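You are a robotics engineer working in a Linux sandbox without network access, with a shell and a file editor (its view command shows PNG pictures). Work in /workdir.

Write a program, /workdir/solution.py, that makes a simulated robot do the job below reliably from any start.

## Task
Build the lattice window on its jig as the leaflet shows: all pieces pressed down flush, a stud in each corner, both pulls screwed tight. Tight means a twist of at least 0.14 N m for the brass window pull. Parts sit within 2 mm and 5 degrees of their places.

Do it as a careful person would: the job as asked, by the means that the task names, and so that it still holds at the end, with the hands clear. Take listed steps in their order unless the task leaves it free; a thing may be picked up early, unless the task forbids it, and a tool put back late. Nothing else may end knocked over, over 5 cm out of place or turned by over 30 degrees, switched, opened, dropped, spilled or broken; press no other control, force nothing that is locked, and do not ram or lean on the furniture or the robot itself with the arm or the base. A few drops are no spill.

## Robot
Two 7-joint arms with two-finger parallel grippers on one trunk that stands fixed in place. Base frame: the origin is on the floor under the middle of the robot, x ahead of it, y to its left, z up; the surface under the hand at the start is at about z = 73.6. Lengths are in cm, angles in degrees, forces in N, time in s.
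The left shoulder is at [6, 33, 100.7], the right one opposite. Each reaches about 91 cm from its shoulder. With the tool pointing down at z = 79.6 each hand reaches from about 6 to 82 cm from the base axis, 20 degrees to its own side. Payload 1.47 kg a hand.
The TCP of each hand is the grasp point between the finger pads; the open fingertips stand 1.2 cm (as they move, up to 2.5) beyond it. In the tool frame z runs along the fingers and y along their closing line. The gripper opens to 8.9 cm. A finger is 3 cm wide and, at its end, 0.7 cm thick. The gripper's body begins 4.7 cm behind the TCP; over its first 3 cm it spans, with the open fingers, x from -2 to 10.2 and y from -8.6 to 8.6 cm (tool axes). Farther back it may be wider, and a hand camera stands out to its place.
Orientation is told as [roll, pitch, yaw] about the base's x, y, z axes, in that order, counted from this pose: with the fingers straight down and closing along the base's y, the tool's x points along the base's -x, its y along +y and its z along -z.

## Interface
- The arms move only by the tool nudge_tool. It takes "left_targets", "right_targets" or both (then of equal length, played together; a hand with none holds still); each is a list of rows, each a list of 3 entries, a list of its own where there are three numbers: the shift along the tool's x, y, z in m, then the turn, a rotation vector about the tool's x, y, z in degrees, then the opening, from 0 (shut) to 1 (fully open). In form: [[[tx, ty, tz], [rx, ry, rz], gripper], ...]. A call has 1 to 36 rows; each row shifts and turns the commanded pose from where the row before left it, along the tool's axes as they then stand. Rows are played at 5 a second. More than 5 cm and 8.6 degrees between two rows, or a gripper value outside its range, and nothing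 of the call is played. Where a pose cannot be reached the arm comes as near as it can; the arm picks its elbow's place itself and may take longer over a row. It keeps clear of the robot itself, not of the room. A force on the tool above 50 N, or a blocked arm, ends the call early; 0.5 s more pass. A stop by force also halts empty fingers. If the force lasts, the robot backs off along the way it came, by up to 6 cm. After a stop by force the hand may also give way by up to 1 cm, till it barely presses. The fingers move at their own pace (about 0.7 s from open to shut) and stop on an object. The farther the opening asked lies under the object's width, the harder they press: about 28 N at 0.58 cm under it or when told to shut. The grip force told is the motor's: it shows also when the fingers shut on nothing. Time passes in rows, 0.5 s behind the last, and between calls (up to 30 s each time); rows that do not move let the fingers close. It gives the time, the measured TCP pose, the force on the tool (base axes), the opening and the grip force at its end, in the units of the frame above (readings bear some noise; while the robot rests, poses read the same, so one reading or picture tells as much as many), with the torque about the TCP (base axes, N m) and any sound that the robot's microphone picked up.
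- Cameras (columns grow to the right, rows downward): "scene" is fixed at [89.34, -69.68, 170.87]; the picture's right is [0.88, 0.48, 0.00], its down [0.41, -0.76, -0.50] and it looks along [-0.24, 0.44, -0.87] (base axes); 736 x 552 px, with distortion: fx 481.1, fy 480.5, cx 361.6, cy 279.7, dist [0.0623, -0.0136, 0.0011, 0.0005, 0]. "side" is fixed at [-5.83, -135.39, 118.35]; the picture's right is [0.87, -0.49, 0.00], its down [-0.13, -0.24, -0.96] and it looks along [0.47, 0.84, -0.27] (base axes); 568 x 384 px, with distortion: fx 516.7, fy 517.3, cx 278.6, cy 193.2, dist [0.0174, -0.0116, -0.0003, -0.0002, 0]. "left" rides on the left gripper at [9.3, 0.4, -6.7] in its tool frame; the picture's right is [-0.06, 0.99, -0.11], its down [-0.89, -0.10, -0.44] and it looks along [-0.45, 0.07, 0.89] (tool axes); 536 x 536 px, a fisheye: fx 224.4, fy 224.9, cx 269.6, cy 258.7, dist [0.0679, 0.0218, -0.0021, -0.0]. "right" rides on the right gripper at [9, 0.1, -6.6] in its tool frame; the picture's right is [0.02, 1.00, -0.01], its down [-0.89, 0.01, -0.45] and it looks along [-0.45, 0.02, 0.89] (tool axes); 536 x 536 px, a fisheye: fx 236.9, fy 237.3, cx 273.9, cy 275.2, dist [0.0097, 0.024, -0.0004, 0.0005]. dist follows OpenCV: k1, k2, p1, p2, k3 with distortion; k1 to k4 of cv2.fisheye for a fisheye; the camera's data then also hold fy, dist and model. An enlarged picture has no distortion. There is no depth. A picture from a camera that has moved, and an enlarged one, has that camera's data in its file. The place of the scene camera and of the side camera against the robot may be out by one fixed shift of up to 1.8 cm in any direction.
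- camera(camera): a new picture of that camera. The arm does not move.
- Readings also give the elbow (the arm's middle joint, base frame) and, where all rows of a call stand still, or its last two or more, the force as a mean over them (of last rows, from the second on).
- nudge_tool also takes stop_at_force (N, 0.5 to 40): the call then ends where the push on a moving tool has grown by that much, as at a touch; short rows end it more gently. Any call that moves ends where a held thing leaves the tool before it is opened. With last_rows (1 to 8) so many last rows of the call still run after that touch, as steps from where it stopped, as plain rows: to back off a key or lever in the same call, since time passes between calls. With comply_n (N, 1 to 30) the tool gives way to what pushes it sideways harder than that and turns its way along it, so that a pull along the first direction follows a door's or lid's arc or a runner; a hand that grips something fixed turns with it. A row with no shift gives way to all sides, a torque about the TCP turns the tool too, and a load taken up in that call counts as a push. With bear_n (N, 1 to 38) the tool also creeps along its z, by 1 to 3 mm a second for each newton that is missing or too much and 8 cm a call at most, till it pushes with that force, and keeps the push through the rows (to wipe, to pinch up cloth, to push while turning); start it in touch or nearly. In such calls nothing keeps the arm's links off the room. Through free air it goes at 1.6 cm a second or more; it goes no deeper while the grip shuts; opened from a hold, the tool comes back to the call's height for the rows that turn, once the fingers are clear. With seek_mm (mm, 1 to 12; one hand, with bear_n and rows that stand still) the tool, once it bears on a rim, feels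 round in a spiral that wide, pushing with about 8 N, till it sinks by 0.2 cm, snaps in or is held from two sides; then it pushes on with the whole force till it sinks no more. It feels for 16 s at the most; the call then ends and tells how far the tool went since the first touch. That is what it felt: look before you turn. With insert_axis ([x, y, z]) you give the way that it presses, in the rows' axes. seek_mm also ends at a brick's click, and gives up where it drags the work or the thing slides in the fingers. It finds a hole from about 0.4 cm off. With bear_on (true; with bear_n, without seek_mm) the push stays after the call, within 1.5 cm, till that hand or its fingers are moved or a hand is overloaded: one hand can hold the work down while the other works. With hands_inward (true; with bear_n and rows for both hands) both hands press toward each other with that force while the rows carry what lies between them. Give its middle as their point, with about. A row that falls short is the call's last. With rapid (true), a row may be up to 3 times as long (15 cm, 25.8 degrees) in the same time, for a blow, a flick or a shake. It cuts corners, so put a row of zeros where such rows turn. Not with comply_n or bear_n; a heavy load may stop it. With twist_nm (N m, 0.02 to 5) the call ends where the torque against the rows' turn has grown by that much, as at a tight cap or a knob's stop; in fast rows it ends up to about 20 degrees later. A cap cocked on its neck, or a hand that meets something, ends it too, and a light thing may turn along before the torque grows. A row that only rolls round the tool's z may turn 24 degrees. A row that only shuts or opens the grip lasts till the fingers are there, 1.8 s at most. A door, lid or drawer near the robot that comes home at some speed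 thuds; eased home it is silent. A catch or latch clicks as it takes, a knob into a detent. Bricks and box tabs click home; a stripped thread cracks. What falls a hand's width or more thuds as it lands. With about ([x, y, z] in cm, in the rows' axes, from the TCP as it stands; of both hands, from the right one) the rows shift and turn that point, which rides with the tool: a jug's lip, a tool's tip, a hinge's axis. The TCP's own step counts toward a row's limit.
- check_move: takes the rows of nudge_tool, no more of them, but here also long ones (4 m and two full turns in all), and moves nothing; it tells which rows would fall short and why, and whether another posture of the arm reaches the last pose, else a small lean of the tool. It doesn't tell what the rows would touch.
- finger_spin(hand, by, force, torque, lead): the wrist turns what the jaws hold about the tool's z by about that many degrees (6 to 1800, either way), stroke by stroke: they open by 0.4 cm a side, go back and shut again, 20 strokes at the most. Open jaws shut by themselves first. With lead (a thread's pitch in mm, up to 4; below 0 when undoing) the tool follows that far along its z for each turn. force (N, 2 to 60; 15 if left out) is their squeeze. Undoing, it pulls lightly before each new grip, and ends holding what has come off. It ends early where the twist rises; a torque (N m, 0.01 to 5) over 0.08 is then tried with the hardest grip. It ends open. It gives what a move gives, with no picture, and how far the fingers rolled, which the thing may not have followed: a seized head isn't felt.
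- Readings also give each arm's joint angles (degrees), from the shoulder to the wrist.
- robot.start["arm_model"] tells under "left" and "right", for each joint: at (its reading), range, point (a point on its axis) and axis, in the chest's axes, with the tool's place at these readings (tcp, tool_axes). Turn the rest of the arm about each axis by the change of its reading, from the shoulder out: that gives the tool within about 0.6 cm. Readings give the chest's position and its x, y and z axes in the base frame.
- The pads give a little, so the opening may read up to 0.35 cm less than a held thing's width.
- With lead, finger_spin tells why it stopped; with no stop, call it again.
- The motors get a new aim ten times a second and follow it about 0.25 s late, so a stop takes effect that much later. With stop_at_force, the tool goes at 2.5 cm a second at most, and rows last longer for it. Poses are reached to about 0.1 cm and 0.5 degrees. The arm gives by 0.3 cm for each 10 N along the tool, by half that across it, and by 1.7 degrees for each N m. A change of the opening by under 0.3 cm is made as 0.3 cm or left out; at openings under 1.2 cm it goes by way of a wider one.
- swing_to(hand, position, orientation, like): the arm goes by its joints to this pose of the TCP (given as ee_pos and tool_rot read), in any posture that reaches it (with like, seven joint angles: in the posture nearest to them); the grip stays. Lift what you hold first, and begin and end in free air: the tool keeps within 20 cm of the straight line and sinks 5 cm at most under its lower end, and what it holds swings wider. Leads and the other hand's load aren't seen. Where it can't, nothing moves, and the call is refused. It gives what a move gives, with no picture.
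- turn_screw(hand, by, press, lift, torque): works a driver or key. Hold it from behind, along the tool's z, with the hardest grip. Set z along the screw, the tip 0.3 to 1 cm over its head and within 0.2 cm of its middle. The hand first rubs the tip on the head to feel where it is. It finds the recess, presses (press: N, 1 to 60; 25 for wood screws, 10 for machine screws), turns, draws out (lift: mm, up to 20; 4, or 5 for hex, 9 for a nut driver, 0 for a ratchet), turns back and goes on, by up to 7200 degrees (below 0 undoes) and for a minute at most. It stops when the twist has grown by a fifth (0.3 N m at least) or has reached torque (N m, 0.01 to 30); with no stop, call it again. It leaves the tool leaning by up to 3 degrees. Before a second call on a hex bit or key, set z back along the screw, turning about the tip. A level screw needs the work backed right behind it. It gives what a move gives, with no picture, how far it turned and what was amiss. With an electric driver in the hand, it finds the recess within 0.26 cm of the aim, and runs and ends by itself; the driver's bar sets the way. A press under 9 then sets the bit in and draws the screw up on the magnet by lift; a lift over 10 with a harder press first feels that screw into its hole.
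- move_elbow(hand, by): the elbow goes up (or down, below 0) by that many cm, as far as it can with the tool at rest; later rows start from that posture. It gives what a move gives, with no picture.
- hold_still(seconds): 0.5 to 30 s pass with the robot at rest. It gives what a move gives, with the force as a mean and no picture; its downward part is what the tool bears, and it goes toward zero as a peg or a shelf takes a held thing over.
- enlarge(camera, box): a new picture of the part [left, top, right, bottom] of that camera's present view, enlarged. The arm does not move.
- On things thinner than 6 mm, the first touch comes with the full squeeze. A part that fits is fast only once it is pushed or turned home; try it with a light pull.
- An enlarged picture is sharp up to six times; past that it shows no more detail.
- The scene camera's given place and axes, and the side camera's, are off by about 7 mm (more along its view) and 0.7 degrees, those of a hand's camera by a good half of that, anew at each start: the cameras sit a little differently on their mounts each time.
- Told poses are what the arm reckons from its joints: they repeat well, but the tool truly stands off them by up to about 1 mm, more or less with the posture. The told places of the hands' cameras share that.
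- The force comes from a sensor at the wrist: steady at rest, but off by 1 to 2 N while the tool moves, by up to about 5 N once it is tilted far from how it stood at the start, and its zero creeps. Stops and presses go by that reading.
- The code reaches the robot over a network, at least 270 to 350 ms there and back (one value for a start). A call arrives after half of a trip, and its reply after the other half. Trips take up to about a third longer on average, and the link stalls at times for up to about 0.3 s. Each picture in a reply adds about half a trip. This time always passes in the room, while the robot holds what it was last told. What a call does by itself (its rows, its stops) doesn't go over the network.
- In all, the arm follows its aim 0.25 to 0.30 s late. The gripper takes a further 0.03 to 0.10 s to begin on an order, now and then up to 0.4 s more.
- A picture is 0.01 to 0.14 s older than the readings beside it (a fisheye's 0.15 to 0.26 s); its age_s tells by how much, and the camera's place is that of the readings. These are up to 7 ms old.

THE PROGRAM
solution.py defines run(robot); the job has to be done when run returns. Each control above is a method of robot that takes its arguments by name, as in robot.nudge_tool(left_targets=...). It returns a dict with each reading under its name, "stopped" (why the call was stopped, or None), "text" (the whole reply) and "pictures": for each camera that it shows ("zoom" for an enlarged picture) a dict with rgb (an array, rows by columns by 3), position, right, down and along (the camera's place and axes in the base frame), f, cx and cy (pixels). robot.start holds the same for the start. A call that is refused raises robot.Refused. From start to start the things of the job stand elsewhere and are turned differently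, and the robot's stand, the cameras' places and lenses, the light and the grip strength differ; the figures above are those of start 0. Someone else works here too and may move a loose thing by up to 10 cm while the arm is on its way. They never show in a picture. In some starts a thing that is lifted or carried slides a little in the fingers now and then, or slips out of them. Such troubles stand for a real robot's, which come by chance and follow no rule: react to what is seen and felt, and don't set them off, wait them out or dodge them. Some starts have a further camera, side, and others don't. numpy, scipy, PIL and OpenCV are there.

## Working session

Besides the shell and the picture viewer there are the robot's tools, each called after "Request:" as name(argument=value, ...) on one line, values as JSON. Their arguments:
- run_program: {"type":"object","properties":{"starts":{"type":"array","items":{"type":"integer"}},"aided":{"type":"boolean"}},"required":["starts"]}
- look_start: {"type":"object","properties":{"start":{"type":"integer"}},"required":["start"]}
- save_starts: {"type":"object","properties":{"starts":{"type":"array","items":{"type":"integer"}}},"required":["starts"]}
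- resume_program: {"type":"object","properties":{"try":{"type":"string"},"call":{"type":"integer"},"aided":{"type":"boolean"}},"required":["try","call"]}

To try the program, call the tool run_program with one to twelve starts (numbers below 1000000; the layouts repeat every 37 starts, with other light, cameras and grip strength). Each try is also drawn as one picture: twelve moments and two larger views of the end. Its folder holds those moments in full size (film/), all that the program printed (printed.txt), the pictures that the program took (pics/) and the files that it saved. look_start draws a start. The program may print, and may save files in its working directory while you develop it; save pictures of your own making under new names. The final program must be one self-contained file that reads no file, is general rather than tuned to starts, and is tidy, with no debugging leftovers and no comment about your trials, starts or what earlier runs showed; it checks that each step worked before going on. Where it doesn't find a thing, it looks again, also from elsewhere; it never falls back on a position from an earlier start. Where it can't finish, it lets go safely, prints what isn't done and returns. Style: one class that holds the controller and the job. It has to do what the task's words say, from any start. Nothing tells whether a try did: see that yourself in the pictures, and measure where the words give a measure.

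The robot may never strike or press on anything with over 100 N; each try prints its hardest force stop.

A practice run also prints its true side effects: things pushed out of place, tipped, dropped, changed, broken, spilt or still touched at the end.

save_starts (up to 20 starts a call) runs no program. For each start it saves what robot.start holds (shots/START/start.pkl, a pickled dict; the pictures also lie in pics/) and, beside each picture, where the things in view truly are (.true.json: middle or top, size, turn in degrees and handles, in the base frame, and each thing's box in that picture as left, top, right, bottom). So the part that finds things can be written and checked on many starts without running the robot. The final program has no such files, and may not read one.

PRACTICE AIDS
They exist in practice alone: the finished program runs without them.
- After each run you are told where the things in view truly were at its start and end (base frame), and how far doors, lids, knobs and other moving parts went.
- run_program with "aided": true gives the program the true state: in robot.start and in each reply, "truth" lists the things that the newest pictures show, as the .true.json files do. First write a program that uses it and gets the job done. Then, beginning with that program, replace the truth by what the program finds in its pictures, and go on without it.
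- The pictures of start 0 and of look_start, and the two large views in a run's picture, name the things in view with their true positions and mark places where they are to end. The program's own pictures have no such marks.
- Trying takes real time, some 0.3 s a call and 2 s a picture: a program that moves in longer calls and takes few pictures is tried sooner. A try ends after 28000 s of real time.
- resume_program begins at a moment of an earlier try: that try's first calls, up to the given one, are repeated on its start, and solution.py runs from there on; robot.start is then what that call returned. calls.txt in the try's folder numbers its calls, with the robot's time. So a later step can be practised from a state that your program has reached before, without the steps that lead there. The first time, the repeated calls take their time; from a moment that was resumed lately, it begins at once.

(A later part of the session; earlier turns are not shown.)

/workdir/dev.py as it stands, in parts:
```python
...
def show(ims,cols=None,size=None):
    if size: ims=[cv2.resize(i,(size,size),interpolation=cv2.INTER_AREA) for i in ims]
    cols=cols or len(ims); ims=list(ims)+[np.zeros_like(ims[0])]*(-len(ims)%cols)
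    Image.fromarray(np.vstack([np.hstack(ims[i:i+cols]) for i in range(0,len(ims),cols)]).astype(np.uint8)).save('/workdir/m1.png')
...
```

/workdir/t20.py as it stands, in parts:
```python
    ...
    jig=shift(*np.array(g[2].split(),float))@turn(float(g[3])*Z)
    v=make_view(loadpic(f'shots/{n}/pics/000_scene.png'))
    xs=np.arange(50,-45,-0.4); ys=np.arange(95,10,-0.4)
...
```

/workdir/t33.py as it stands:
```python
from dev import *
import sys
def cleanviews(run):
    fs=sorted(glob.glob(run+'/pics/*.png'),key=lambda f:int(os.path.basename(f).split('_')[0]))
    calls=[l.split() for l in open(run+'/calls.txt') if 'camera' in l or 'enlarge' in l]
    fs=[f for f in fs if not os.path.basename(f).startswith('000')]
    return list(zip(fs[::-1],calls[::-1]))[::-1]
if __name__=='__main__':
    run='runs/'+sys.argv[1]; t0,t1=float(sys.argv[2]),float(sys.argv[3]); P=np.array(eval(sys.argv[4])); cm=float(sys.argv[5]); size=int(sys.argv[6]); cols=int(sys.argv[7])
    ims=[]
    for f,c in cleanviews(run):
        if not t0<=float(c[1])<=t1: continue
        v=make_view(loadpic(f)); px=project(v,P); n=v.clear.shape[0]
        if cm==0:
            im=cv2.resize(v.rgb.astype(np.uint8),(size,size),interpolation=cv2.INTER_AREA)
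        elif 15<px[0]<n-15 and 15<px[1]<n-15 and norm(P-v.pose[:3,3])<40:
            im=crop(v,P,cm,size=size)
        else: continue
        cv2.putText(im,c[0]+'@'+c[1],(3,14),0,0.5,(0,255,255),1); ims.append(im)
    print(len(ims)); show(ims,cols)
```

Request:
run_program(starts=[187,188,189,190,191,192,193,194,195,196,197,198])

```text
start 187: the program ran to its end; ended at 1607 s after 743 calls; force stops 0; side effects: none; picture: runs/074_start187/film.png
truly, at the start (base frame, cm): long frame piece middle [62.2, 19.2, 75.5], turned -6.0 degrees; long frame piece middle [59.1, 26.4, 75.5], turned 4.0 degrees; long lattice bar middle [60.3, 30.7, 75.5], turned 3.0 degrees; long lattice bar middle [58.8, -32.0, 75.5], turned 174.0 degrees; long lattice bar middle [65.2, 41.7, 75.5], turned -7.0 degrees; short frame piece middle [55.9, -20.0, 75.5], turned 6.0 degrees; short frame piece middle [60.9, -25.9, 75.5], turned -1.0 degrees; short lattice bar middle [57.0, 35.3, 75.5], turned 176.0 degrees; short lattice bar middle [67.5, -37.5, 75.5], turned 9.0 degrees; short lattice bar middle [54.2, -54.0, 75.5], turned -178.0 degrees; short lattice bar middle [67.7, -43.1, 75.5], turned -4.0 degrees; short lattice bar middle [65.6, -47.2, 75.5], turned 0.0 degrees; iron corner stud middle [48.6, 2.3, 76.1], turned 49.0 degrees; iron corner stud middle [46.2, 15.7, 76.1], turned -1.0 degrees; iron corner stud middle [48.9, -12.2, 76.1], turned 6.0 degrees; iron corner stud middle [41.0, 25.2, 76.1], turned -61.0 degrees
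truly, at the end (base frame, cm): long frame piece middle [72.0, -0.5, 76.7], turned -88.0 degrees; long frame piece middle [52.4, -1.2, 76.7], turned -88.0 degrees; long lattice bar middle [62.2, -0.9, 76.7], turned -88.0 degrees; long lattice bar middle [57.6, -1.0, 76.7], turned -88.0 degrees; long lattice bar middle [66.8, -0.7, 76.7], turned -88.0 degrees; short frame piece middle [61.6, 12.9, 76.7], turned 2.0 degrees; short frame piece middle [62.7, -14.6, 76.7], turned 2.0 degrees; short lattice bar middle [61.8, 7.9, 76.7], turned -178.0 degrees; short lattice bar middle [62.0, 3.5, 76.7], turned 2.0 degrees; short lattice bar middle [62.5, -9.7, 76.7], turned -178.0 degrees; short lattice bar middle [62.2, -0.8, 76.7], turned 2.0 degrees; short lattice bar middle [62.3, -5.2, 76.7], turned 2.0 degrees; iron corner stud middle [51.9, 12.6, 77.5], turned 21.0 degrees; iron corner stud middle [72.5, -14.3, 77.5], turned -27.0 degrees; iron corner stud middle [71.5, 13.3, 77.5], turned -7.0 degrees; iron corner stud middle [52.9, -15.0, 77.5], turned -89.0 degrees
A pull was turned up to a twist of 0.46 N m.
A pull was turned up to a twist of 0.28 N m.
The window is built.

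start 188: the program ran to its end; ended at 1761 s after 878 calls; force stops 0; side effects: none; picture: runs/074_start188/film.png
truly, at the start (base frame, cm): long frame piece middle [69.9, 20.1, 74.2], turned -10.0 degrees; long frame piece middle [57.5, -27.1, 74.2], turned -179.0 degrees; long lattice bar middle [62.8, -34.4, 74.2], turned -4.0 degrees; long lattice bar middle [66.6, -44.0, 74.2], turned 7.0 degrees; long lattice bar middle [59.7, -22.0, 74.2], turned 179.0 degrees; short frame piece middle [65.2, 25.7, 74.2], turned -7.0 degrees; short frame piece middle [75.1, 47.6, 74.2], turned -8.0 degrees; short lattice bar middle [70.8, 28.5, 74.2], turned -8.0 degrees; short lattice bar middle [66.7, -37.7, 74.2], turned -6.0 degrees; short lattice bar middle [52.4, -59.3, 74.2], turned 174.0 degrees; short lattice bar middle [65.3, 33.9, 74.2], turned -18.0 degrees; short lattice bar middle [49.7, -51.1, 74.2], turned 10.0 degrees; iron corner stud middle [43.8, 4.2, 74.8], turned -71.0 degrees; iron corner stud middle [47.0, 21.9, 74.8], turned -74.0 degrees; iron corner stud middle [53.5, 12.7, 74.8], turned 132.0 degrees; iron corner stud middle [51.0, 21.7, 74.8], turned -47.0 degrees
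truly, at the end (base frame, cm): long frame piece middle [56.2, -0.5, 75.4], turned -94.0 degrees; long frame piece middle [75.8, -1.9, 75.4], turned -94.0 degrees; long lattice bar middle [70.6, -1.5, 75.4], turned 86.0 degrees; long lattice bar middle [66.0, -1.2, 75.4], turned 86.0 degrees; long lattice bar middle [61.4, -0.9, 75.4], turned -94.0 degrees; short frame piece middle [65.1, -15.0, 75.4], turned -4.0 degrees; short frame piece middle [67.0, 12.6, 75.4], turned -4.0 degrees; short lattice bar middle [66.3, 3.2, 75.4], turned -4.0 degrees; short lattice bar middle [66.0, -1.2, 75.4], turned -4.0 degrees; short lattice bar middle [65.4, -10.0, 75.4], turned 176.0 degrees; short lattice bar middle [66.6, 7.6, 75.4], turned -4.0 degrees; short lattice bar middle [65.7, -5.6, 75.4], turned -4.0 degrees; iron corner stud middle [74.9, -15.7, 76.2], turned -85.0 degrees; iron corner stud middle [57.2, 13.2, 76.2], turned -85.0 degrees; iron corner stud middle [76.8, 11.9, 76.2], turned 151.0 degrees; iron corner stud middle [55.3, -14.2, 76.2], turned -84.0 degrees
A move for part 6 failed; looking at everything again.
A move for part 10 failed; looking at everything again.
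A pull was turned up to a twist of 0.24 N m.
A pull was turned up to a twist of 0.28 N m.
The window is built.

start 189: the program ran to its end; ended at 2442 s after 1196 calls; force stops 0; side effects: none; picture: runs/074_start189/film.png
truly, at the start (base frame, cm): long frame piece middle [71.9, 9.9, 74.4], turned -9.0 degrees; long frame piece middle [77.6, 37.0, 74.4], turned 23.0 degrees; long lattice bar middle [70.1, 15.2, 74.4], turned 171.0 degrees; long lattice bar middle [69.3, 25.9, 74.4], turned -13.0 degrees; long lattice bar middle [67.5, -50.0, 74.4], turned 171.0 degrees; short frame piece middle [60.7, -29.5, 74.4], turned 172.0 degrees; short frame piece middle [64.0, 21.2, 74.4], turned -1.0 degrees; short lattice bar middle [64.8, -40.4, 74.4], turned -5.0 degrees; short lattice bar middle [65.9, -43.9, 74.4], turned -4.0 degrees; short lattice bar middle [61.1, -35.3, 74.4], turned -174.0 degrees; short lattice bar middle [65.4, -53.1, 74.4], turned -11.0 degrees; short lattice bar middle [54.5, -64.9, 74.4], turned -164.0 degrees; iron corner stud middle [57.3, -6.0, 75.0], turned -7.0 degrees; iron corner stud middle [52.1, 9.5, 75.0], turned -136.0 degrees; iron corner stud middle [47.7, 3.4, 75.0], turned 20.0 degrees; iron corner stud middle [48.0, -12.5, 75.0], turned 0.0 degrees
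truly, at the end (base frame, cm): long frame piece middle [80.0, -10.7, 75.6], turned 87.0 degrees; long frame piece middle [60.4, -9.8, 75.6], turned -92.0 degrees; long lattice bar middle [74.8, -10.4, 75.6], turned -93.0 degrees; long lattice bar middle [65.7, -10.0, 75.6], turned -93.0 degrees; long lattice bar middle [70.3, -10.2, 75.6], turned 87.0 degrees; short frame piece middle [69.7, -24.0, 75.6], turned 178.0 degrees; short frame piece middle [70.9, 3.5, 75.6], turned -3.0 degrees; short lattice bar middle [70.4, -5.8, 75.6], turned -2.0 degrees; short lattice bar middle [70.2, -10.2, 75.6], turned -3.0 degrees; short lattice bar middle [70.6, -1.4, 75.6], turned 177.0 degrees; short lattice bar middle [70.1, -14.6, 75.6], turned -2.0 degrees; short lattice bar middle [69.9, -19.0, 75.6], turned 178.0 degrees; iron corner stud middle [80.7, 3.1, 76.4], turned -12.0 degrees; iron corner stud middle [79.4, -24.4, 76.4], turned -154.0 degrees; iron corner stud middle [59.9, -23.6, 76.4], turned -7.0 degrees; iron corner stud middle [61.1, 4.0, 76.4], turned 43.0 degrees
A move for part 15 failed; looking at everything again.
A move for part 16 failed; looking at everything again.
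A move for part 16 failed; looking at everything again.
A pull was turned up to a twist of 0.44 N m.
A pull was turned up to a twist of 0.30 N m.
The window is built.

start 190: the program ran to its end; ended at 1707 s after 789 calls; force stops 0; side effects: none; picture: runs/074_start190/film.png
truly, at the start (base frame, cm): long frame piece middle [55.8, 28.9, 75.4], turned -13.0 degrees; long frame piece middle [54.8, -57.9, 75.4], turned -3.0 degrees; long lattice bar middle [49.7, -51.2, 75.4], turned 165.0 degrees; long lattice bar middle [61.0, 21.2, 75.4], turned 2.0 degrees; long lattice bar middle [50.3, -36.9, 75.4], turned 179.0 degrees; short frame piece middle [48.3, -46.1, 75.4], turned 169.0 degrees; short frame piece middle [54.5, 7.0, 75.4], turned -172.0 degrees; short lattice bar middle [52.8, -31.6, 75.4], turned 173.0 degrees; short lattice bar middle [52.6, -40.0, 75.4], turned -180.0 degrees; short lattice bar middle [68.4, 34.3, 75.4], turned -29.0 degrees; short lattice bar middle [58.0, -73.6, 75.4], turned -26.0 degrees; short lattice bar middle [57.2, 15.3, 75.4], turned -177.0 degrees; iron corner stud middle [39.6, 17.3, 76.0], turned 159.0 degrees; iron corner stud middle [56.1, 11.6, 76.0], turned 141.0 degrees; iron corner stud middle [34.9, -11.4, 76.0], turned -7.0 degrees; iron corner stud middle [35.1, -17.4, 76.0], turned 102.0 degrees
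truly, at the end (base frame, cm): long frame piece middle [47.3, -13.3, 76.6], turned -96.0 degrees; long frame piece middle [66.8, -15.2, 76.6], turned 84.0 degrees; long lattice bar middle [61.6, -14.7, 76.6], turned -96.0 degrees; long lattice bar middle [57.0, -14.2, 76.6], turned -96.0 degrees; long lattice bar middle [52.4, -13.8, 76.6], turned -96.0 degrees; short frame piece middle [55.7, -28.0, 76.6], turned 174.0 degrees; short frame piece middle [58.4, -0.5, 76.6], turned 174.0 degrees; short lattice bar middle [57.0, -14.2, 76.6], turned 174.0 degrees; short lattice bar middle [56.6, -18.6, 76.6], turned 174.0 degrees; short lattice bar middle [57.9, -5.5, 76.6], turned -6.0 degrees; short lattice bar middle [56.1, -23.0, 76.6], turned -6.0 degrees; short lattice bar middle [57.5, -9.8, 76.6], turned 174.0 degrees; iron corner stud middle [68.1, -1.5, 77.4], turned 165.0 degrees; iron corner stud middle [45.9, -27.0, 77.4], turned 98.0 degrees; iron corner stud middle [65.4, -28.9, 77.4], turned -33.0 degrees; iron corner stud middle [48.6, 0.5, 77.4], turned 112.0 degrees
A move for part 14 failed; looking at everything again.
A pull was turned up to a twist of 0.24 N m.
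A pull was turned up to a twist of 0.28 N m.
The window is built.

start 191: the program ran to its end; ended at 1809 s after 869 calls; force stops 0; side effects: none; picture: runs/074_start191/film.png
truly, at the start (base frame, cm): long frame piece middle [61.2, -41.0, 74.5], turned 35.0 degrees; long frame piece middle [52.6, 29.9, 74.5], turned 1.0 degrees; long lattice bar middle [55.0, 37.1, 74.5], turned -4.0 degrees; long lattice bar middle [55.8, 49.9, 74.5], turned 2.0 degrees; long lattice bar middle [58.7, 42.8, 74.5], turned 3.0 degrees; short frame piece middle [49.3, 22.5, 74.5], turned -167.0 degrees; short frame piece middle [55.8, -24.3, 74.5], turned -2.0 degrees; short lattice bar middle [60.1, -57.8, 74.5], turned -7.0 degrees; short lattice bar middle [55.2, -31.4, 74.5], turned -4.0 degrees; short lattice bar middle [35.7, -23.7, 74.5], turned -83.0 degrees; short lattice bar middle [61.6, -17.4, 74.5], turned -6.0 degrees; short lattice bar middle [42.3, -34.6, 74.5], turned -75.0 degrees; iron corner stud middle [55.9, 21.6, 75.1], turned -140.0 degrees; iron corner stud middle [35.4, 18.5, 75.1], turned -22.0 degrees; iron corner stud middle [35.8, -2.3, 75.1], turned -140.0 degrees; iron corner stud middle [44.7, -4.2, 75.1], turned -70.0 degrees
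truly, at the end (base frame, cm): long frame piece middle [48.3, 1.6, 75.7], turned 91.0 degrees; long frame piece middle [67.9, 2.0, 75.7], turned -89.0 degrees; long lattice bar middle [58.1, 1.9, 75.7], turned -89.0 degrees; long lattice bar middle [53.5, 1.8, 75.7], turned -89.0 degrees; long lattice bar middle [62.7, 2.0, 75.7], turned -89.0 degrees; short frame piece middle [57.8, 15.7, 75.7], turned -179.0 degrees; short frame piece middle [58.3, -11.9, 75.7], turned 1.0 degrees; short lattice bar middle [58.2, -6.9, 75.7], turned 1.0 degrees; short lattice bar middle [58.1, 1.9, 75.7], turned 1.0 degrees; short lattice bar middle [58.0, 6.3, 75.7], turned 1.0 degrees; short lattice bar middle [57.9, 10.7, 75.7], turned 1.0 degrees; short lattice bar middle [58.1, -2.5, 75.7], turned 1.0 degrees; iron corner stud middle [48.5, -12.1, 76.5], turned -129.0 degrees; iron corner stud middle [67.6, 15.8, 76.5], turned -7.0 degrees; iron corner stud middle [68.1, -11.7, 76.5], turned -135.0 degrees; iron corner stud middle [48.0, 15.5, 76.5], turned -42.0 degrees
A move for part 3 failed; looking at everything again.
A move for part 16 failed; looking at everything again.
A pull was turned up to a twist of 0.22 N m.
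A pull was turned up to a twist of 0.39 N m.
The window is built.

start 192: the program ran to its end; ended at 1609 s after 738 calls; force stops 0; side effects: none; picture: runs/074_start192/film.png
truly, at the start (base frame, cm): long frame piece middle [72.4, 25.1, 74.5], turned 5.0 degrees; long frame piece middle [61.7, 31.5, 74.5], turned 10.0 degrees; long lattice bar middle [64.2, 54.1, 74.5], turned -12.0 degrees; long lattice bar middle [61.6, 43.4, 74.5], turned -2.0 degrees; long lattice bar middle [67.7, -47.4, 74.5], turned 177.0 degrees; short frame piece middle [71.7, -31.5, 74.5], turned -6.0 degrees; short frame piece middle [65.8, -19.1, 74.5], turned 0.0 degrees; short lattice bar middle [60.8, -26.8, 74.5], turned -6.0 degrees; short lattice bar middle [66.6, -14.9, 74.5], turned 175.0 degrees; short lattice bar middle [61.7, 35.7, 74.5], turned 7.0 degrees; short lattice bar middle [65.9, -38.8, 74.5], turned 5.0 degrees; short lattice bar middle [74.0, -41.8, 74.5], turned 11.0 degrees; iron corner stud middle [47.6, 14.3, 75.0], turned -146.0 degrees; iron corner stud middle [56.7, -0.4, 75.0], turned 7.0 degrees; iron corner stud middle [55.9, -8.1, 75.0], turned -60.0 degrees; iron corner stud middle [49.8, -11.0, 75.0], turned 99.0 degrees
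truly, at the end (base frame, cm): long frame piece middle [59.8, 6.1, 75.7], turned -88.0 degrees; long frame piece middle [79.4, 6.8, 75.7], turned -88.0 degrees; long lattice bar middle [74.2, 6.6, 75.7], turned -88.0 degrees; long lattice bar middle [69.6, 6.4, 75.7], turned -88.0 degrees; long lattice bar middle [65.0, 6.3, 75.7], turned -88.0 degrees; short frame piece middle [70.1, -7.3, 75.7], turned 2.0 degrees; short frame piece middle [69.1, 20.2, 75.7], turned 2.0 degrees; short lattice bar middle [69.6, 6.5, 75.7], turned 2.0 degrees; short lattice bar middle [69.5, 10.8, 75.7], turned -178.0 degrees; short lattice bar middle [69.3, 15.2, 75.7], turned 2.0 degrees; short lattice bar middle [69.8, 2.1, 75.7], turned 2.0 degrees; short lattice bar middle [69.9, -2.3, 75.7], turned 2.0 degrees; iron corner stud middle [59.3, 19.9, 76.4], turned -159.0 degrees; iron corner stud middle [79.9, -7.0, 76.4], turned 28.0 degrees; iron corner stud middle [79.0, 20.5, 76.4], turned -43.0 degrees; iron corner stud middle [60.3, -7.7, 76.4], turned 85.0 degrees
A pull was turned up to a twist of 0.24 N m.
A pull was turned up to a twist of 0.43 N m.
The window is built.

start 193: the program ran to its end; ended at 1963 s after 940 calls; force stops 0; side effects: none; picture: runs/074_start193/film.png
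truly, at the start (base frame, cm): long frame piece middle [66.4, -59.0, 75.8], turned 142.0 degrees; long frame piece middle [68.4, 24.0, 75.8], turned 170.0 degrees; long lattice bar middle [69.7, -38.0, 75.8], turned 175.0 degrees; long lattice bar middle [70.4, 17.9, 75.8], turned 170.0 degrees; long lattice bar middle [68.5, 32.4, 75.8], turned -17.0 degrees; short frame piece middle [71.6, 43.7, 75.8], turned -169.0 degrees; short frame piece middle [76.0, 34.8, 75.8], turned 167.0 degrees; short lattice bar middle [71.0, -33.5, 75.8], turned -1.0 degrees; short lattice bar middle [67.6, -22.1, 75.8], turned 180.0 degrees; short lattice bar middle [67.1, -41.3, 75.8], turned -6.0 degrees; short lattice bar middle [68.7, -48.1, 75.8], turned -11.0 degrees; short lattice bar middle [72.9, -28.8, 75.8], turned 174.0 degrees; iron corner stud middle [52.7, -3.6, 76.4], turned -9.0 degrees; iron corner stud middle [60.3, -10.5, 76.4], turned -36.0 degrees; iron corner stud middle [54.2, 14.3, 76.4], turned 144.0 degrees; iron corner stud middle [55.4, -30.5, 76.4], turned 111.0 degrees
truly, at the end (base frame, cm): long frame piece middle [84.1, -4.2, 77.0], turned -92.0 degrees; long frame piece middle [64.4, -3.5, 77.0], turned 88.0 degrees; long lattice bar middle [74.3, -3.8, 77.0], turned -92.0 degrees; long lattice bar middle [69.7, -3.6, 77.0], turned 88.0 degrees; long lattice bar middle [78.9, -4.0, 77.0], turned -92.0 degrees; short frame piece middle [74.8, 10.0, 77.0], turned 178.0 degrees; short frame piece middle [73.8, -17.6, 77.0], turned 178.0 degrees; short lattice bar middle [74.1, -8.2, 77.0], turned -2.0 degrees; short lattice bar middle [74.3, -3.8, 77.0], turned 178.0 degrees; short lattice bar middle [74.4, 0.6, 77.0], turned -2.0 degrees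; short lattice bar middle [74.6, 5.0, 77.0], turned -2.0 degrees; short lattice bar middle [74.0, -12.6, 77.0], turned 178.0 degrees; iron corner stud middle [65.0, 10.3, 77.8], turned -4.0 degrees; iron corner stud middle [84.6, 9.6, 77.8], turned -46.0 degrees; iron corner stud middle [64.0, -17.2, 77.8], turned 131.0 degrees; iron corner stud middle [83.6, -17.9, 77.8], turned 96.0 degrees
A move for part 4 failed; looking at everything again.
A move for part 8 failed; looking at everything again.
A move for part 8 failed; looking at everything again.
A move for part 13 failed; looking at everything again.
A pull was turned up to a twist of 0.42 N m.
A pull was turned up to a twist of 0.27 N m.
The window is built.

start 194: the program ran to its end; ended at 1789 s after 805 calls; force stops 0; side effects: none; picture: runs/074_start194/film.png
truly, at the start (base frame, cm): long frame piece middle [69.5, -55.5, 74.9], turned 5.0 degrees; long frame piece middle [62.0, 24.0, 74.9], turned -179.0 degrees; long lattice bar middle [84.2, -46.9, 74.9], turned -166.0 degrees; long lattice bar middle [67.9, 17.4, 74.9], turned -168.0 degrees; long lattice bar middle [66.3, 11.3, 74.9], turned -177.0 degrees; short frame piece middle [70.0, -61.5, 74.9], turned -179.0 degrees; short frame piece middle [60.2, 33.2, 74.9], turned -7.0 degrees; short lattice bar middle [45.0, -36.0, 74.9], turned 88.0 degrees; short lattice bar middle [62.7, -40.9, 74.9], turned -17.0 degrees; short lattice bar middle [61.5, 28.5, 74.9], turned -2.0 degrees; short lattice bar middle [63.7, -36.8, 74.9], turned 160.0 degrees; short lattice bar middle [63.3, -27.5, 74.9], turned -174.0 degrees; iron corner stud middle [47.7, 9.7, 75.5], turned 10.0 degrees; iron corner stud middle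 [52.2, -11.6, 75.5], turned -77.0 degrees; iron corner stud middle [52.5, -22.4, 75.5], turned -90.0 degrees; iron corner stud middle [50.4, 18.2, 75.5], turned -26.0 degrees
truly, at the end (base frame, cm): long frame piece middle [75.1, -8.2, 76.1], turned 92.0 degrees; long frame piece middle [55.5, -8.7, 76.1], turned 92.0 degrees; long lattice bar middle [69.9, -8.3, 76.1], turned -88.0 degrees; long lattice bar middle [65.3, -8.4, 76.1], turned 92.0 degrees; long lattice bar middle [60.7, -8.6, 76.1], turned 92.0 degrees; short frame piece middle [65.7, -22.2, 76.1], turned -178.0 degrees; short frame piece middle [64.9, 5.3, 76.1], turned 2.0 degrees; short lattice bar middle [65.2, -8.4, 76.1], turned -178.0 degrees; short lattice bar middle [65.5, -17.2, 76.1], turned 2.0 degrees; short lattice bar middle [65.0, 0.4, 76.1], turned 2.0 degrees; short lattice bar middle [65.4, -12.8, 76.1], turned -178.0 degrees; short lattice bar middle [65.1, -4.0, 76.1], turned -178.0 degrees; iron corner stud middle [55.1, 5.1, 76.9], turned 7.0 degrees; iron corner stud middle [75.5, -22.0, 76.9], turned -78.0 degrees; iron corner stud middle [74.7, 5.6, 76.9], turned -73.0 degrees; iron corner stud middle [55.9, -22.5, 76.9], turned -57.0 degrees
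A move for part 7 failed; looking at everything again.
A pull was turned up to a twist of 0.24 N m.
A pull was turned up to a twist of 0.39 N m.
The window is built.

start 195: the program ran to its end; ended at 1478 s after 714 calls; force stops 0; side effects: none; picture: runs/074_start195/film.png
truly, at the start (base frame, cm): long frame piece middle [65.0, 29.9, 75.2], turned 8.0 degrees; long frame piece middle [62.8, 35.2, 75.2], turned 10.0 degrees; long lattice bar middle [76.0, 49.5, 75.2], turned -171.0 degrees; long lattice bar middle [75.1, -37.9, 75.2], turned 1.0 degrees; long lattice bar middle [70.9, 58.1, 75.2], turned 165.0 degrees; short frame piece middle [71.9, -11.3, 75.2], turned 15.0 degrees; short frame piece middle [67.9, -27.0, 75.2], turned 179.0 degrees; short lattice bar middle [73.4, -22.8, 75.2], turned -8.0 degrees; short lattice bar middle [72.8, -16.4, 75.2], turned -173.0 degrees; short lattice bar middle [68.1, -31.9, 75.2], turned 6.0 degrees; short lattice bar middle [62.9, 40.8, 75.2], turned -175.0 degrees; short lattice bar middle [76.0, -45.3, 75.2], turned 160.0 degrees; iron corner stud middle [48.9, 6.1, 75.8], turned 35.0 degrees; iron corner stud middle [54.9, 16.1, 75.8], turned 174.0 degrees; iron corner stud middle [47.7, -2.9, 75.8], turned 93.0 degrees; iron corner stud middle [55.7, -13.2, 75.8], turned -107.0 degrees
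truly, at the end (base frame, cm): long frame piece middle [78.5, 9.6, 76.4], turned -85.0 degrees; long frame piece middle [58.9, 8.1, 76.4], turned -85.0 degrees; long lattice bar middle [73.3, 9.2, 76.4], turned 95.0 degrees; long lattice bar middle [64.1, 8.5, 76.4], turned 95.0 degrees; long lattice bar middle [68.7, 8.8, 76.4], turned 95.0 degrees; short frame piece middle [67.7, 22.6, 76.4], turned 4.0 degrees; short frame piece middle [69.8, -4.9, 76.4], turned -176.0 degrees; short lattice bar middle [68.7, 8.8, 76.4], turned 4.0 degrees; short lattice bar middle [68.4, 13.2, 76.4], turned -176.0 degrees; short lattice bar middle [69.1, 4.4, 76.4], turned 5.0 degrees; short lattice bar middle [68.0, 17.6, 76.4], turned -175.0 degrees; short lattice bar middle [69.4, 0.1, 76.4], turned -176.0 degrees; iron corner stud middle [79.6, -4.2, 77.2], turned 44.0 degrees; iron corner stud middle [77.5, 23.3, 77.2], turned 144.0 degrees; iron corner stud middle [60.0, -5.6, 77.2], turned 95.0 degrees; iron corner stud middle [57.9, 21.8, 77.2], turned -75.0 degrees
A pull was turned up to a twist of 0.37 N m.
A pull was turned up to a twist of 0.45 N m.
The window is built.

start 196: the program ran to its end; ended at 1638 s after 776 calls; force stops 0; side effects: none; picture: runs/074_start196/film.png
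truly, at the start (base frame, cm): long frame piece middle [51.9, 18.6, 74.8], turned 2.0 degrees; long frame piece middle [51.8, 24.7, 74.8], turned -175.0 degrees; long lattice bar middle [55.1, 29.3, 74.8], turned 7.0 degrees; long lattice bar middle [55.2, -49.3, 74.8], turned -11.0 degrees; long lattice bar middle [65.8, -31.3, 74.8], turned -7.0 degrees; short frame piece middle [58.6, -22.7, 74.8], turned -12.0 degrees; short frame piece middle [53.1, 36.3, 74.8], turned 12.0 degrees; short lattice bar middle [54.2, -57.2, 74.8], turned 179.0 degrees; short lattice bar middle [62.5, 34.0, 74.8], turned 8.0 degrees; short lattice bar middle [56.7, -42.3, 74.8], turned 6.0 degrees; short lattice bar middle [59.0, -37.5, 74.8], turned 3.0 degrees; short lattice bar middle [65.5, -46.8, 74.8], turned 175.0 degrees; iron corner stud middle [38.2, -9.5, 75.3], turned 154.0 degrees; iron corner stud middle [37.6, -1.9, 75.3], turned 43.0 degrees; iron corner stud middle [36.6, 12.8, 75.3], turned 73.0 degrees; iron corner stud middle [53.6, -27.0, 75.3], turned 117.0 degrees
truly, at the end (base frame, cm): long frame piece middle [70.3, -1.5, 76.0], turned -87.0 degrees; long frame piece middle [50.7, -2.4, 76.0], turned 93.0 degrees; long lattice bar middle [60.5, -2.0, 76.0], turned -87.0 degrees; long lattice bar middle [55.9, -2.2, 76.0], turned 93.0 degrees; long lattice bar middle [65.1, -1.8, 76.0], turned 93.0 degrees; short frame piece middle [61.2, -15.7, 76.0], turned 3.0 degrees; short frame piece middle [59.9, 11.8, 76.0], turned 2.0 degrees; short lattice bar middle [60.9, -10.7, 76.0], turned -177.0 degrees; short lattice bar middle [60.1, 6.9, 76.0], turned 3.0 degrees; short lattice bar middle [60.5, -1.9, 76.0], turned 3.0 degrees; short lattice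 bar middle [60.3, 2.5, 76.0], turned 3.0 degrees; short lattice bar middle [60.7, -6.3, 76.0], turned -177.0 degrees; iron corner stud middle [51.3, -16.2, 76.7], turned 138.0 degrees; iron corner stud middle [70.9, -15.3, 76.7], turned 12.0 degrees; iron corner stud middle [50.1, 11.4, 76.7], turned 82.0 degrees; iron corner stud middle [69.7, 12.3, 76.7], turned 153.0 degrees
A move for part 5 failed; looking at everything again.
A pull was turned up to a twist of 0.46 N m.
A pull was turned up to a twist of 0.24 N m.
The window is built.

start 197: the program ran to its end; ended at 1746 s after 826 calls; force stops 0; side effects: none; picture: runs/074_start197/film.png
truly, at the start (base frame, cm): long frame piece middle [65.4, -41.3, 75.3], turned -9.0 degrees; long frame piece middle [65.2, -12.5, 75.3], turned -179.0 degrees; long lattice bar middle [65.9, -35.9, 75.3], turned 178.0 degrees; long lattice bar middle [60.2, -47.4, 75.3], turned -5.0 degrees; long lattice bar middle [60.8, 31.8, 75.3], turned 1.0 degrees; short frame piece middle [57.6, 49.3, 75.3], turned 178.0 degrees; short frame piece middle [59.0, -17.7, 75.3], turned 0.0 degrees; short lattice bar middle [62.7, -23.1, 75.3], turned 2.0 degrees; short lattice bar middle [61.8, 42.3, 75.3], turned -172.0 degrees; short lattice bar middle [58.5, -31.5, 75.3], turned 0.0 degrees; short lattice bar middle [63.1, 36.9, 75.3], turned 180.0 degrees; short lattice bar middle [72.6, 27.9, 75.3], turned -174.0 degrees; iron corner stud middle [52.3, 21.9, 75.9], turned 128.0 degrees; iron corner stud middle [44.0, 9.3, 75.9], turned -106.0 degrees; iron corner stud middle [53.6, 3.7, 75.9], turned -76.0 degrees; iron corner stud middle [59.9, -27.3, 75.9], turned -95.0 degrees
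truly, at the end (base frame, cm): long frame piece middle [56.6, 7.1, 76.5], turned 91.0 degrees; long frame piece middle [76.2, 7.3, 76.5], turned 91.0 degrees; long lattice bar middle [66.4, 7.2, 76.5], turned -89.0 degrees; long lattice bar middle [61.8, 7.1, 76.5], turned 91.0 degrees; long lattice bar middle [71.0, 7.2, 76.5], turned -89.0 degrees; short frame piece middle [66.3, 21.0, 76.5], turned -179.0 degrees; short frame piece middle [66.6, -6.6, 76.5], turned 0.0 degrees; short lattice bar middle [66.4, 2.8, 76.5], turned 1.0 degrees; short lattice bar middle [66.3, 16.0, 76.5], turned -179.0 degrees; short lattice bar middle [66.5, -1.6, 76.5], turned 1.0 degrees; short lattice bar middle [66.3, 11.5, 76.5], turned -179.0 degrees; short lattice bar middle [66.4, 7.1, 76.5], turned -179.0 degrees; iron corner stud middle [76.1, 21.1, 77.3], turned 117.0 degrees; iron corner stud middle [56.4, 20.8, 77.3], turned -105.0 degrees; iron corner stud middle [76.4, -6.5, 77.3], turned -81.0 degrees; iron corner stud middle [56.8, -6.7, 77.3], turned -65.0 degrees
A move for part 6 failed; looking at everything again.
A pull was turned up to a twist of 0.23 N m.
A move for part 18 failed; looking at everything again.
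A pull was turned up to a twist of 0.37 N m.
The window is built.

start 198: the program ran to its end; ended at 1947 s after 933 calls; force stops 0; side effects: none; picture: runs/074_start198/film.png
truly, at the start (base frame, cm): long frame piece middle [66.4, 35.4, 75.7], turned 2.0 degrees; long frame piece middle [60.8, 22.8, 75.7], turned 5.0 degrees; long lattice bar middle [73.5, -47.0, 75.7], turned -171.0 degrees; long lattice bar middle [72.7, -32.4, 75.7], turned 175.0 degrees; long lattice bar middle [61.9, 49.5, 75.7], turned 22.0 degrees; short frame piece middle [63.7, -56.4, 75.7], turned -23.0 degrees; short frame piece middle [58.9, 29.6, 75.7], turned -3.0 degrees; short lattice bar middle [67.4, -26.5, 75.7], turned 3.0 degrees; short lattice bar middle [66.3, -36.4, 75.7], turned -5.0 degrees; short lattice bar middle [78.2, -41.0, 75.7], turned -1.0 degrees; short lattice bar middle [66.4, 17.6, 75.7], turned 11.0 degrees; short lattice bar middle [67.9, -19.7, 75.7], turned -177.0 degrees; iron corner stud middle [46.6, -2.9, 76.2], turned -34.0 degrees; iron corner stud middle [55.0, 10.8, 76.2], turned 98.0 degrees; iron corner stud middle [48.4, 16.4, 76.2], turned 93.0 degrees; iron corner stud middle [50.2, -20.2, 76.2], turned -16.0 degrees
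truly, at the end (base frame, cm): long frame piece middle [79.0, 0.0, 76.9], turned -85.0 degrees; long frame piece middle [59.4, -1.7, 76.9], turned -85.0 degrees; long lattice bar middle [64.6, -1.2, 76.9], turned -85.0 degrees; long lattice bar middle [69.2, -0.8, 76.9], turned -85.0 degrees; long lattice bar middle [73.8, -0.4, 76.9], turned -85.0 degrees; short frame piece middle [70.4, -14.6, 76.9], turned 5.0 degrees; short frame piece middle [68.0, 12.9, 76.9], turned 5.0 degrees; short lattice bar middle [69.6, -5.2, 76.9], turned 5.0 degrees; short lattice bar middle [69.9, -9.6, 76.9], turned 5.0 degrees; short lattice bar middle [68.8, 3.6, 76.9], turned 5.0 degrees; short lattice bar middle [68.4, 7.9, 76.9], turned 5.0 degrees; short lattice bar middle [69.2, -0.8, 76.9], turned -175.0 degrees; iron corner stud middle [58.3, 12.1, 77.6], turned 15.0 degrees; iron corner stud middle [80.2, -13.7, 77.6], turned 121.0 degrees; iron corner stud middle [77.8, 13.8, 77.6], turned 165.0 degrees; iron corner stud middle [60.7, -15.4, 77.6], turned -8.0 degrees
A move for part 5 failed; looking at everything again.
A move for part 5 failed; looking at everything again.
A pull was turned up to a twist of 0.24 N m.
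A move for part 18 failed; looking at everything again.
A move for part 18 failed; looking at everything again.
A pull was turned up to a twist of 0.39 N m.
The window is built.
```

```bash
cd /workdir && ls runs/074_start198/film | tail -4 && cat > t38.py <<'EOF'
from t33 import *
ims=[];ends=[]
for n in range(187,199):
    run=f'runs/074_start{n}'
    f,c=cleanviews(run)[-1]
    im=np.array(Image.open(f).convert('RGB')); h=im.shape[0]
    im=cv2.resize(im[int(.14*h):,int(.07*h):int(.93*h)],(380,380),interpolation=cv2.INTER_AREA)
    cv2.putText(im,str(n),(5,22),0,0.7,(0,255,255),2); ims.append(im)
    g=sorted(glob.glob(run+'/film/*'))
    g=[x for x in g if 'scene' in x] or g
    pair=[cv2.resize(np.array(Image.open(x).convert('RGB')),(260,195),interpolation=cv2.INTER_AREA) for x in (run+'/pics/000_scene.png',g[-1])]
    e=np.ascontiguousarray(np.hstack(pair)); cv2.putText(e,str(n),(5,188),0,0.6,(0,255,255),2); ends.append(e)
show(ends,3); os.rename('m1.png','m2.png'); show(ims,4)
EOF
python3 t38.py; cmp solution.py runs/074_start198/solution.py && echo same-as-run; grep -nE "^import|^from|print\(" solution.py | cut -c1-130; grep -n "#" solution.py | grep -v -- "-----" | cut -c1-140
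```

```text
08_1056s.png
09_1304s.png
10_1608s.png
11_1947s.png
same-as-run
7:import contextlib
8:import functools
9:import itertools
10:import operator
11:from types import SimpleNamespace as Record
13:import cv2
14:import numpy as np
15:from scipy import ndimage
16:from scipy.optimize import linear_sum_assignment
17:from scipy.spatial.distance import cdist
18:from scipy.spatial.transform import Rotation
2028:        print(f"A pull was turned up to a twist of {twist:.2f} N m.")
2064:                print("A move was refused:", refusal)
2071:                print(f"A move for part {count + 1} failed; looking at everything again.")
2082:            print("The jig was not found.")
2095:        print("Not built in: " + ", ".join(left) + "." if left else "The window is built.")
2103:        print("A move was refused:", refusal)
106:HEIGHT = 1.8                                   # of every wooden piece
107:BOARD = 1.2                                    # the jig's board above the table
108:ROUGH_TABLE = 73.6                             # for the first look; the true height is found by touch
109:TABLE_END = 65                                 # to the left of the jig; a wall stands 10 cm beyond
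110:FLUSH = 0.25                                   # the most that a seated part may feel proud
111:TIGHT = 0.22                                   # N m, well over the 0.14 that a pull needs
112:PLAIN = 0.7                                    # the score of a stud or pull that is surely seen
113:FAINT = 0.55                                   # enough of a score where one is expected
114:MOST_SETBACKS = 9                              # for one part, before the robot gives up
170:# The jig's frame: origin on the middle of its board, x along the short pieces.
178:# The leaflet's steps in their order: a shape and its places in the jig's frame.
194:PARKING = np.array([40, 38, 103])              # of the left hand; the right one's is mirrored
```

View /workdir/m1.png

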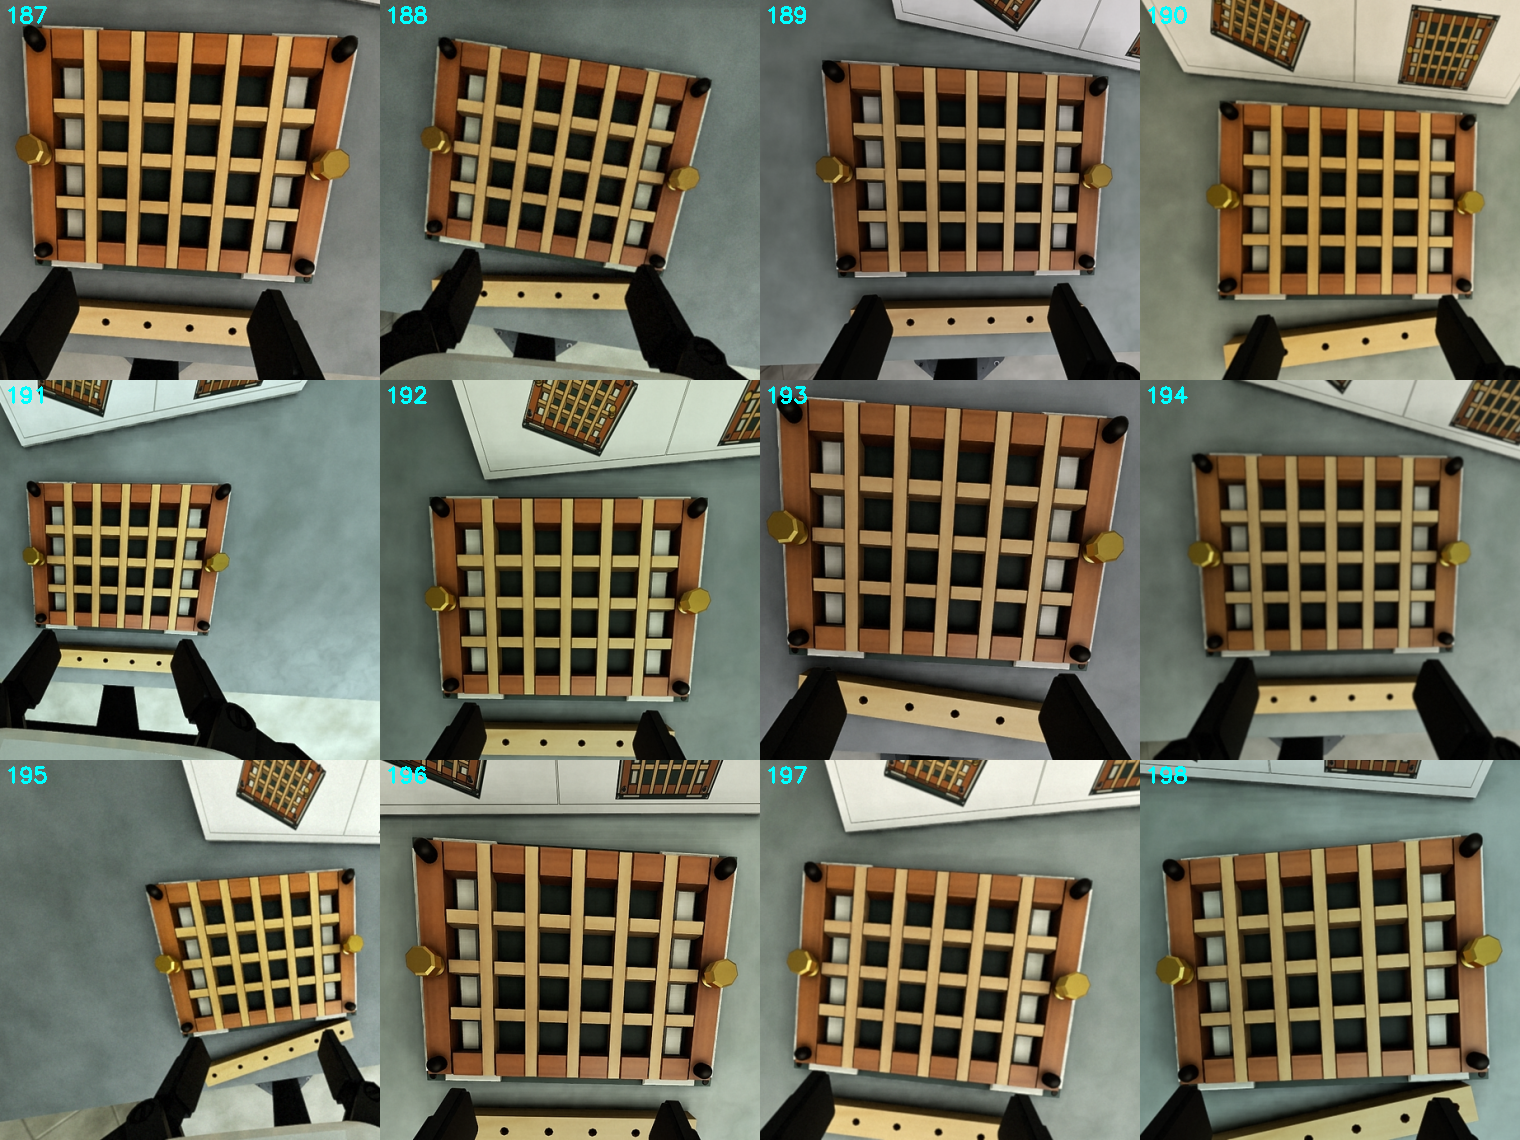

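View /workdir/m2.png

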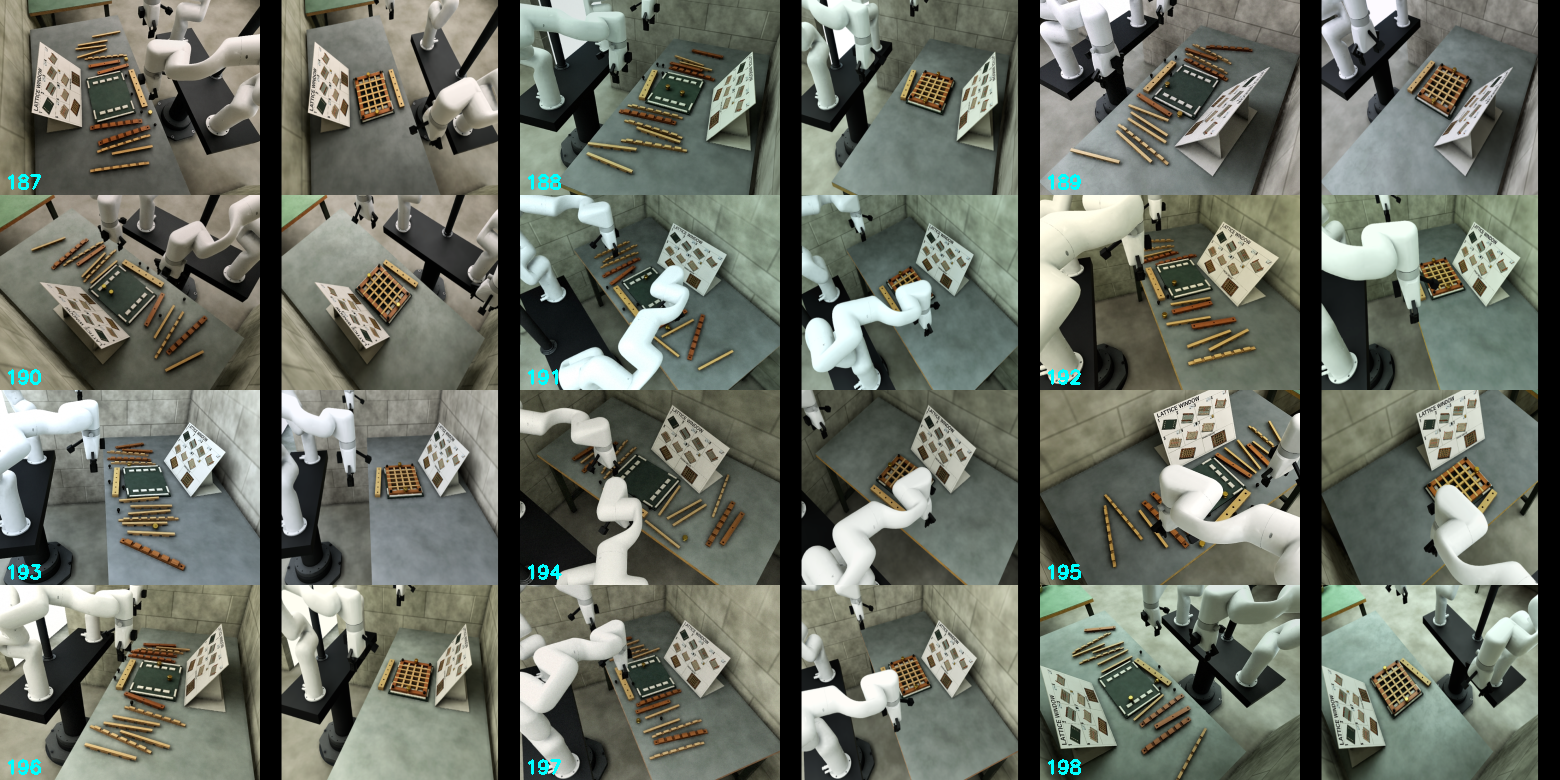

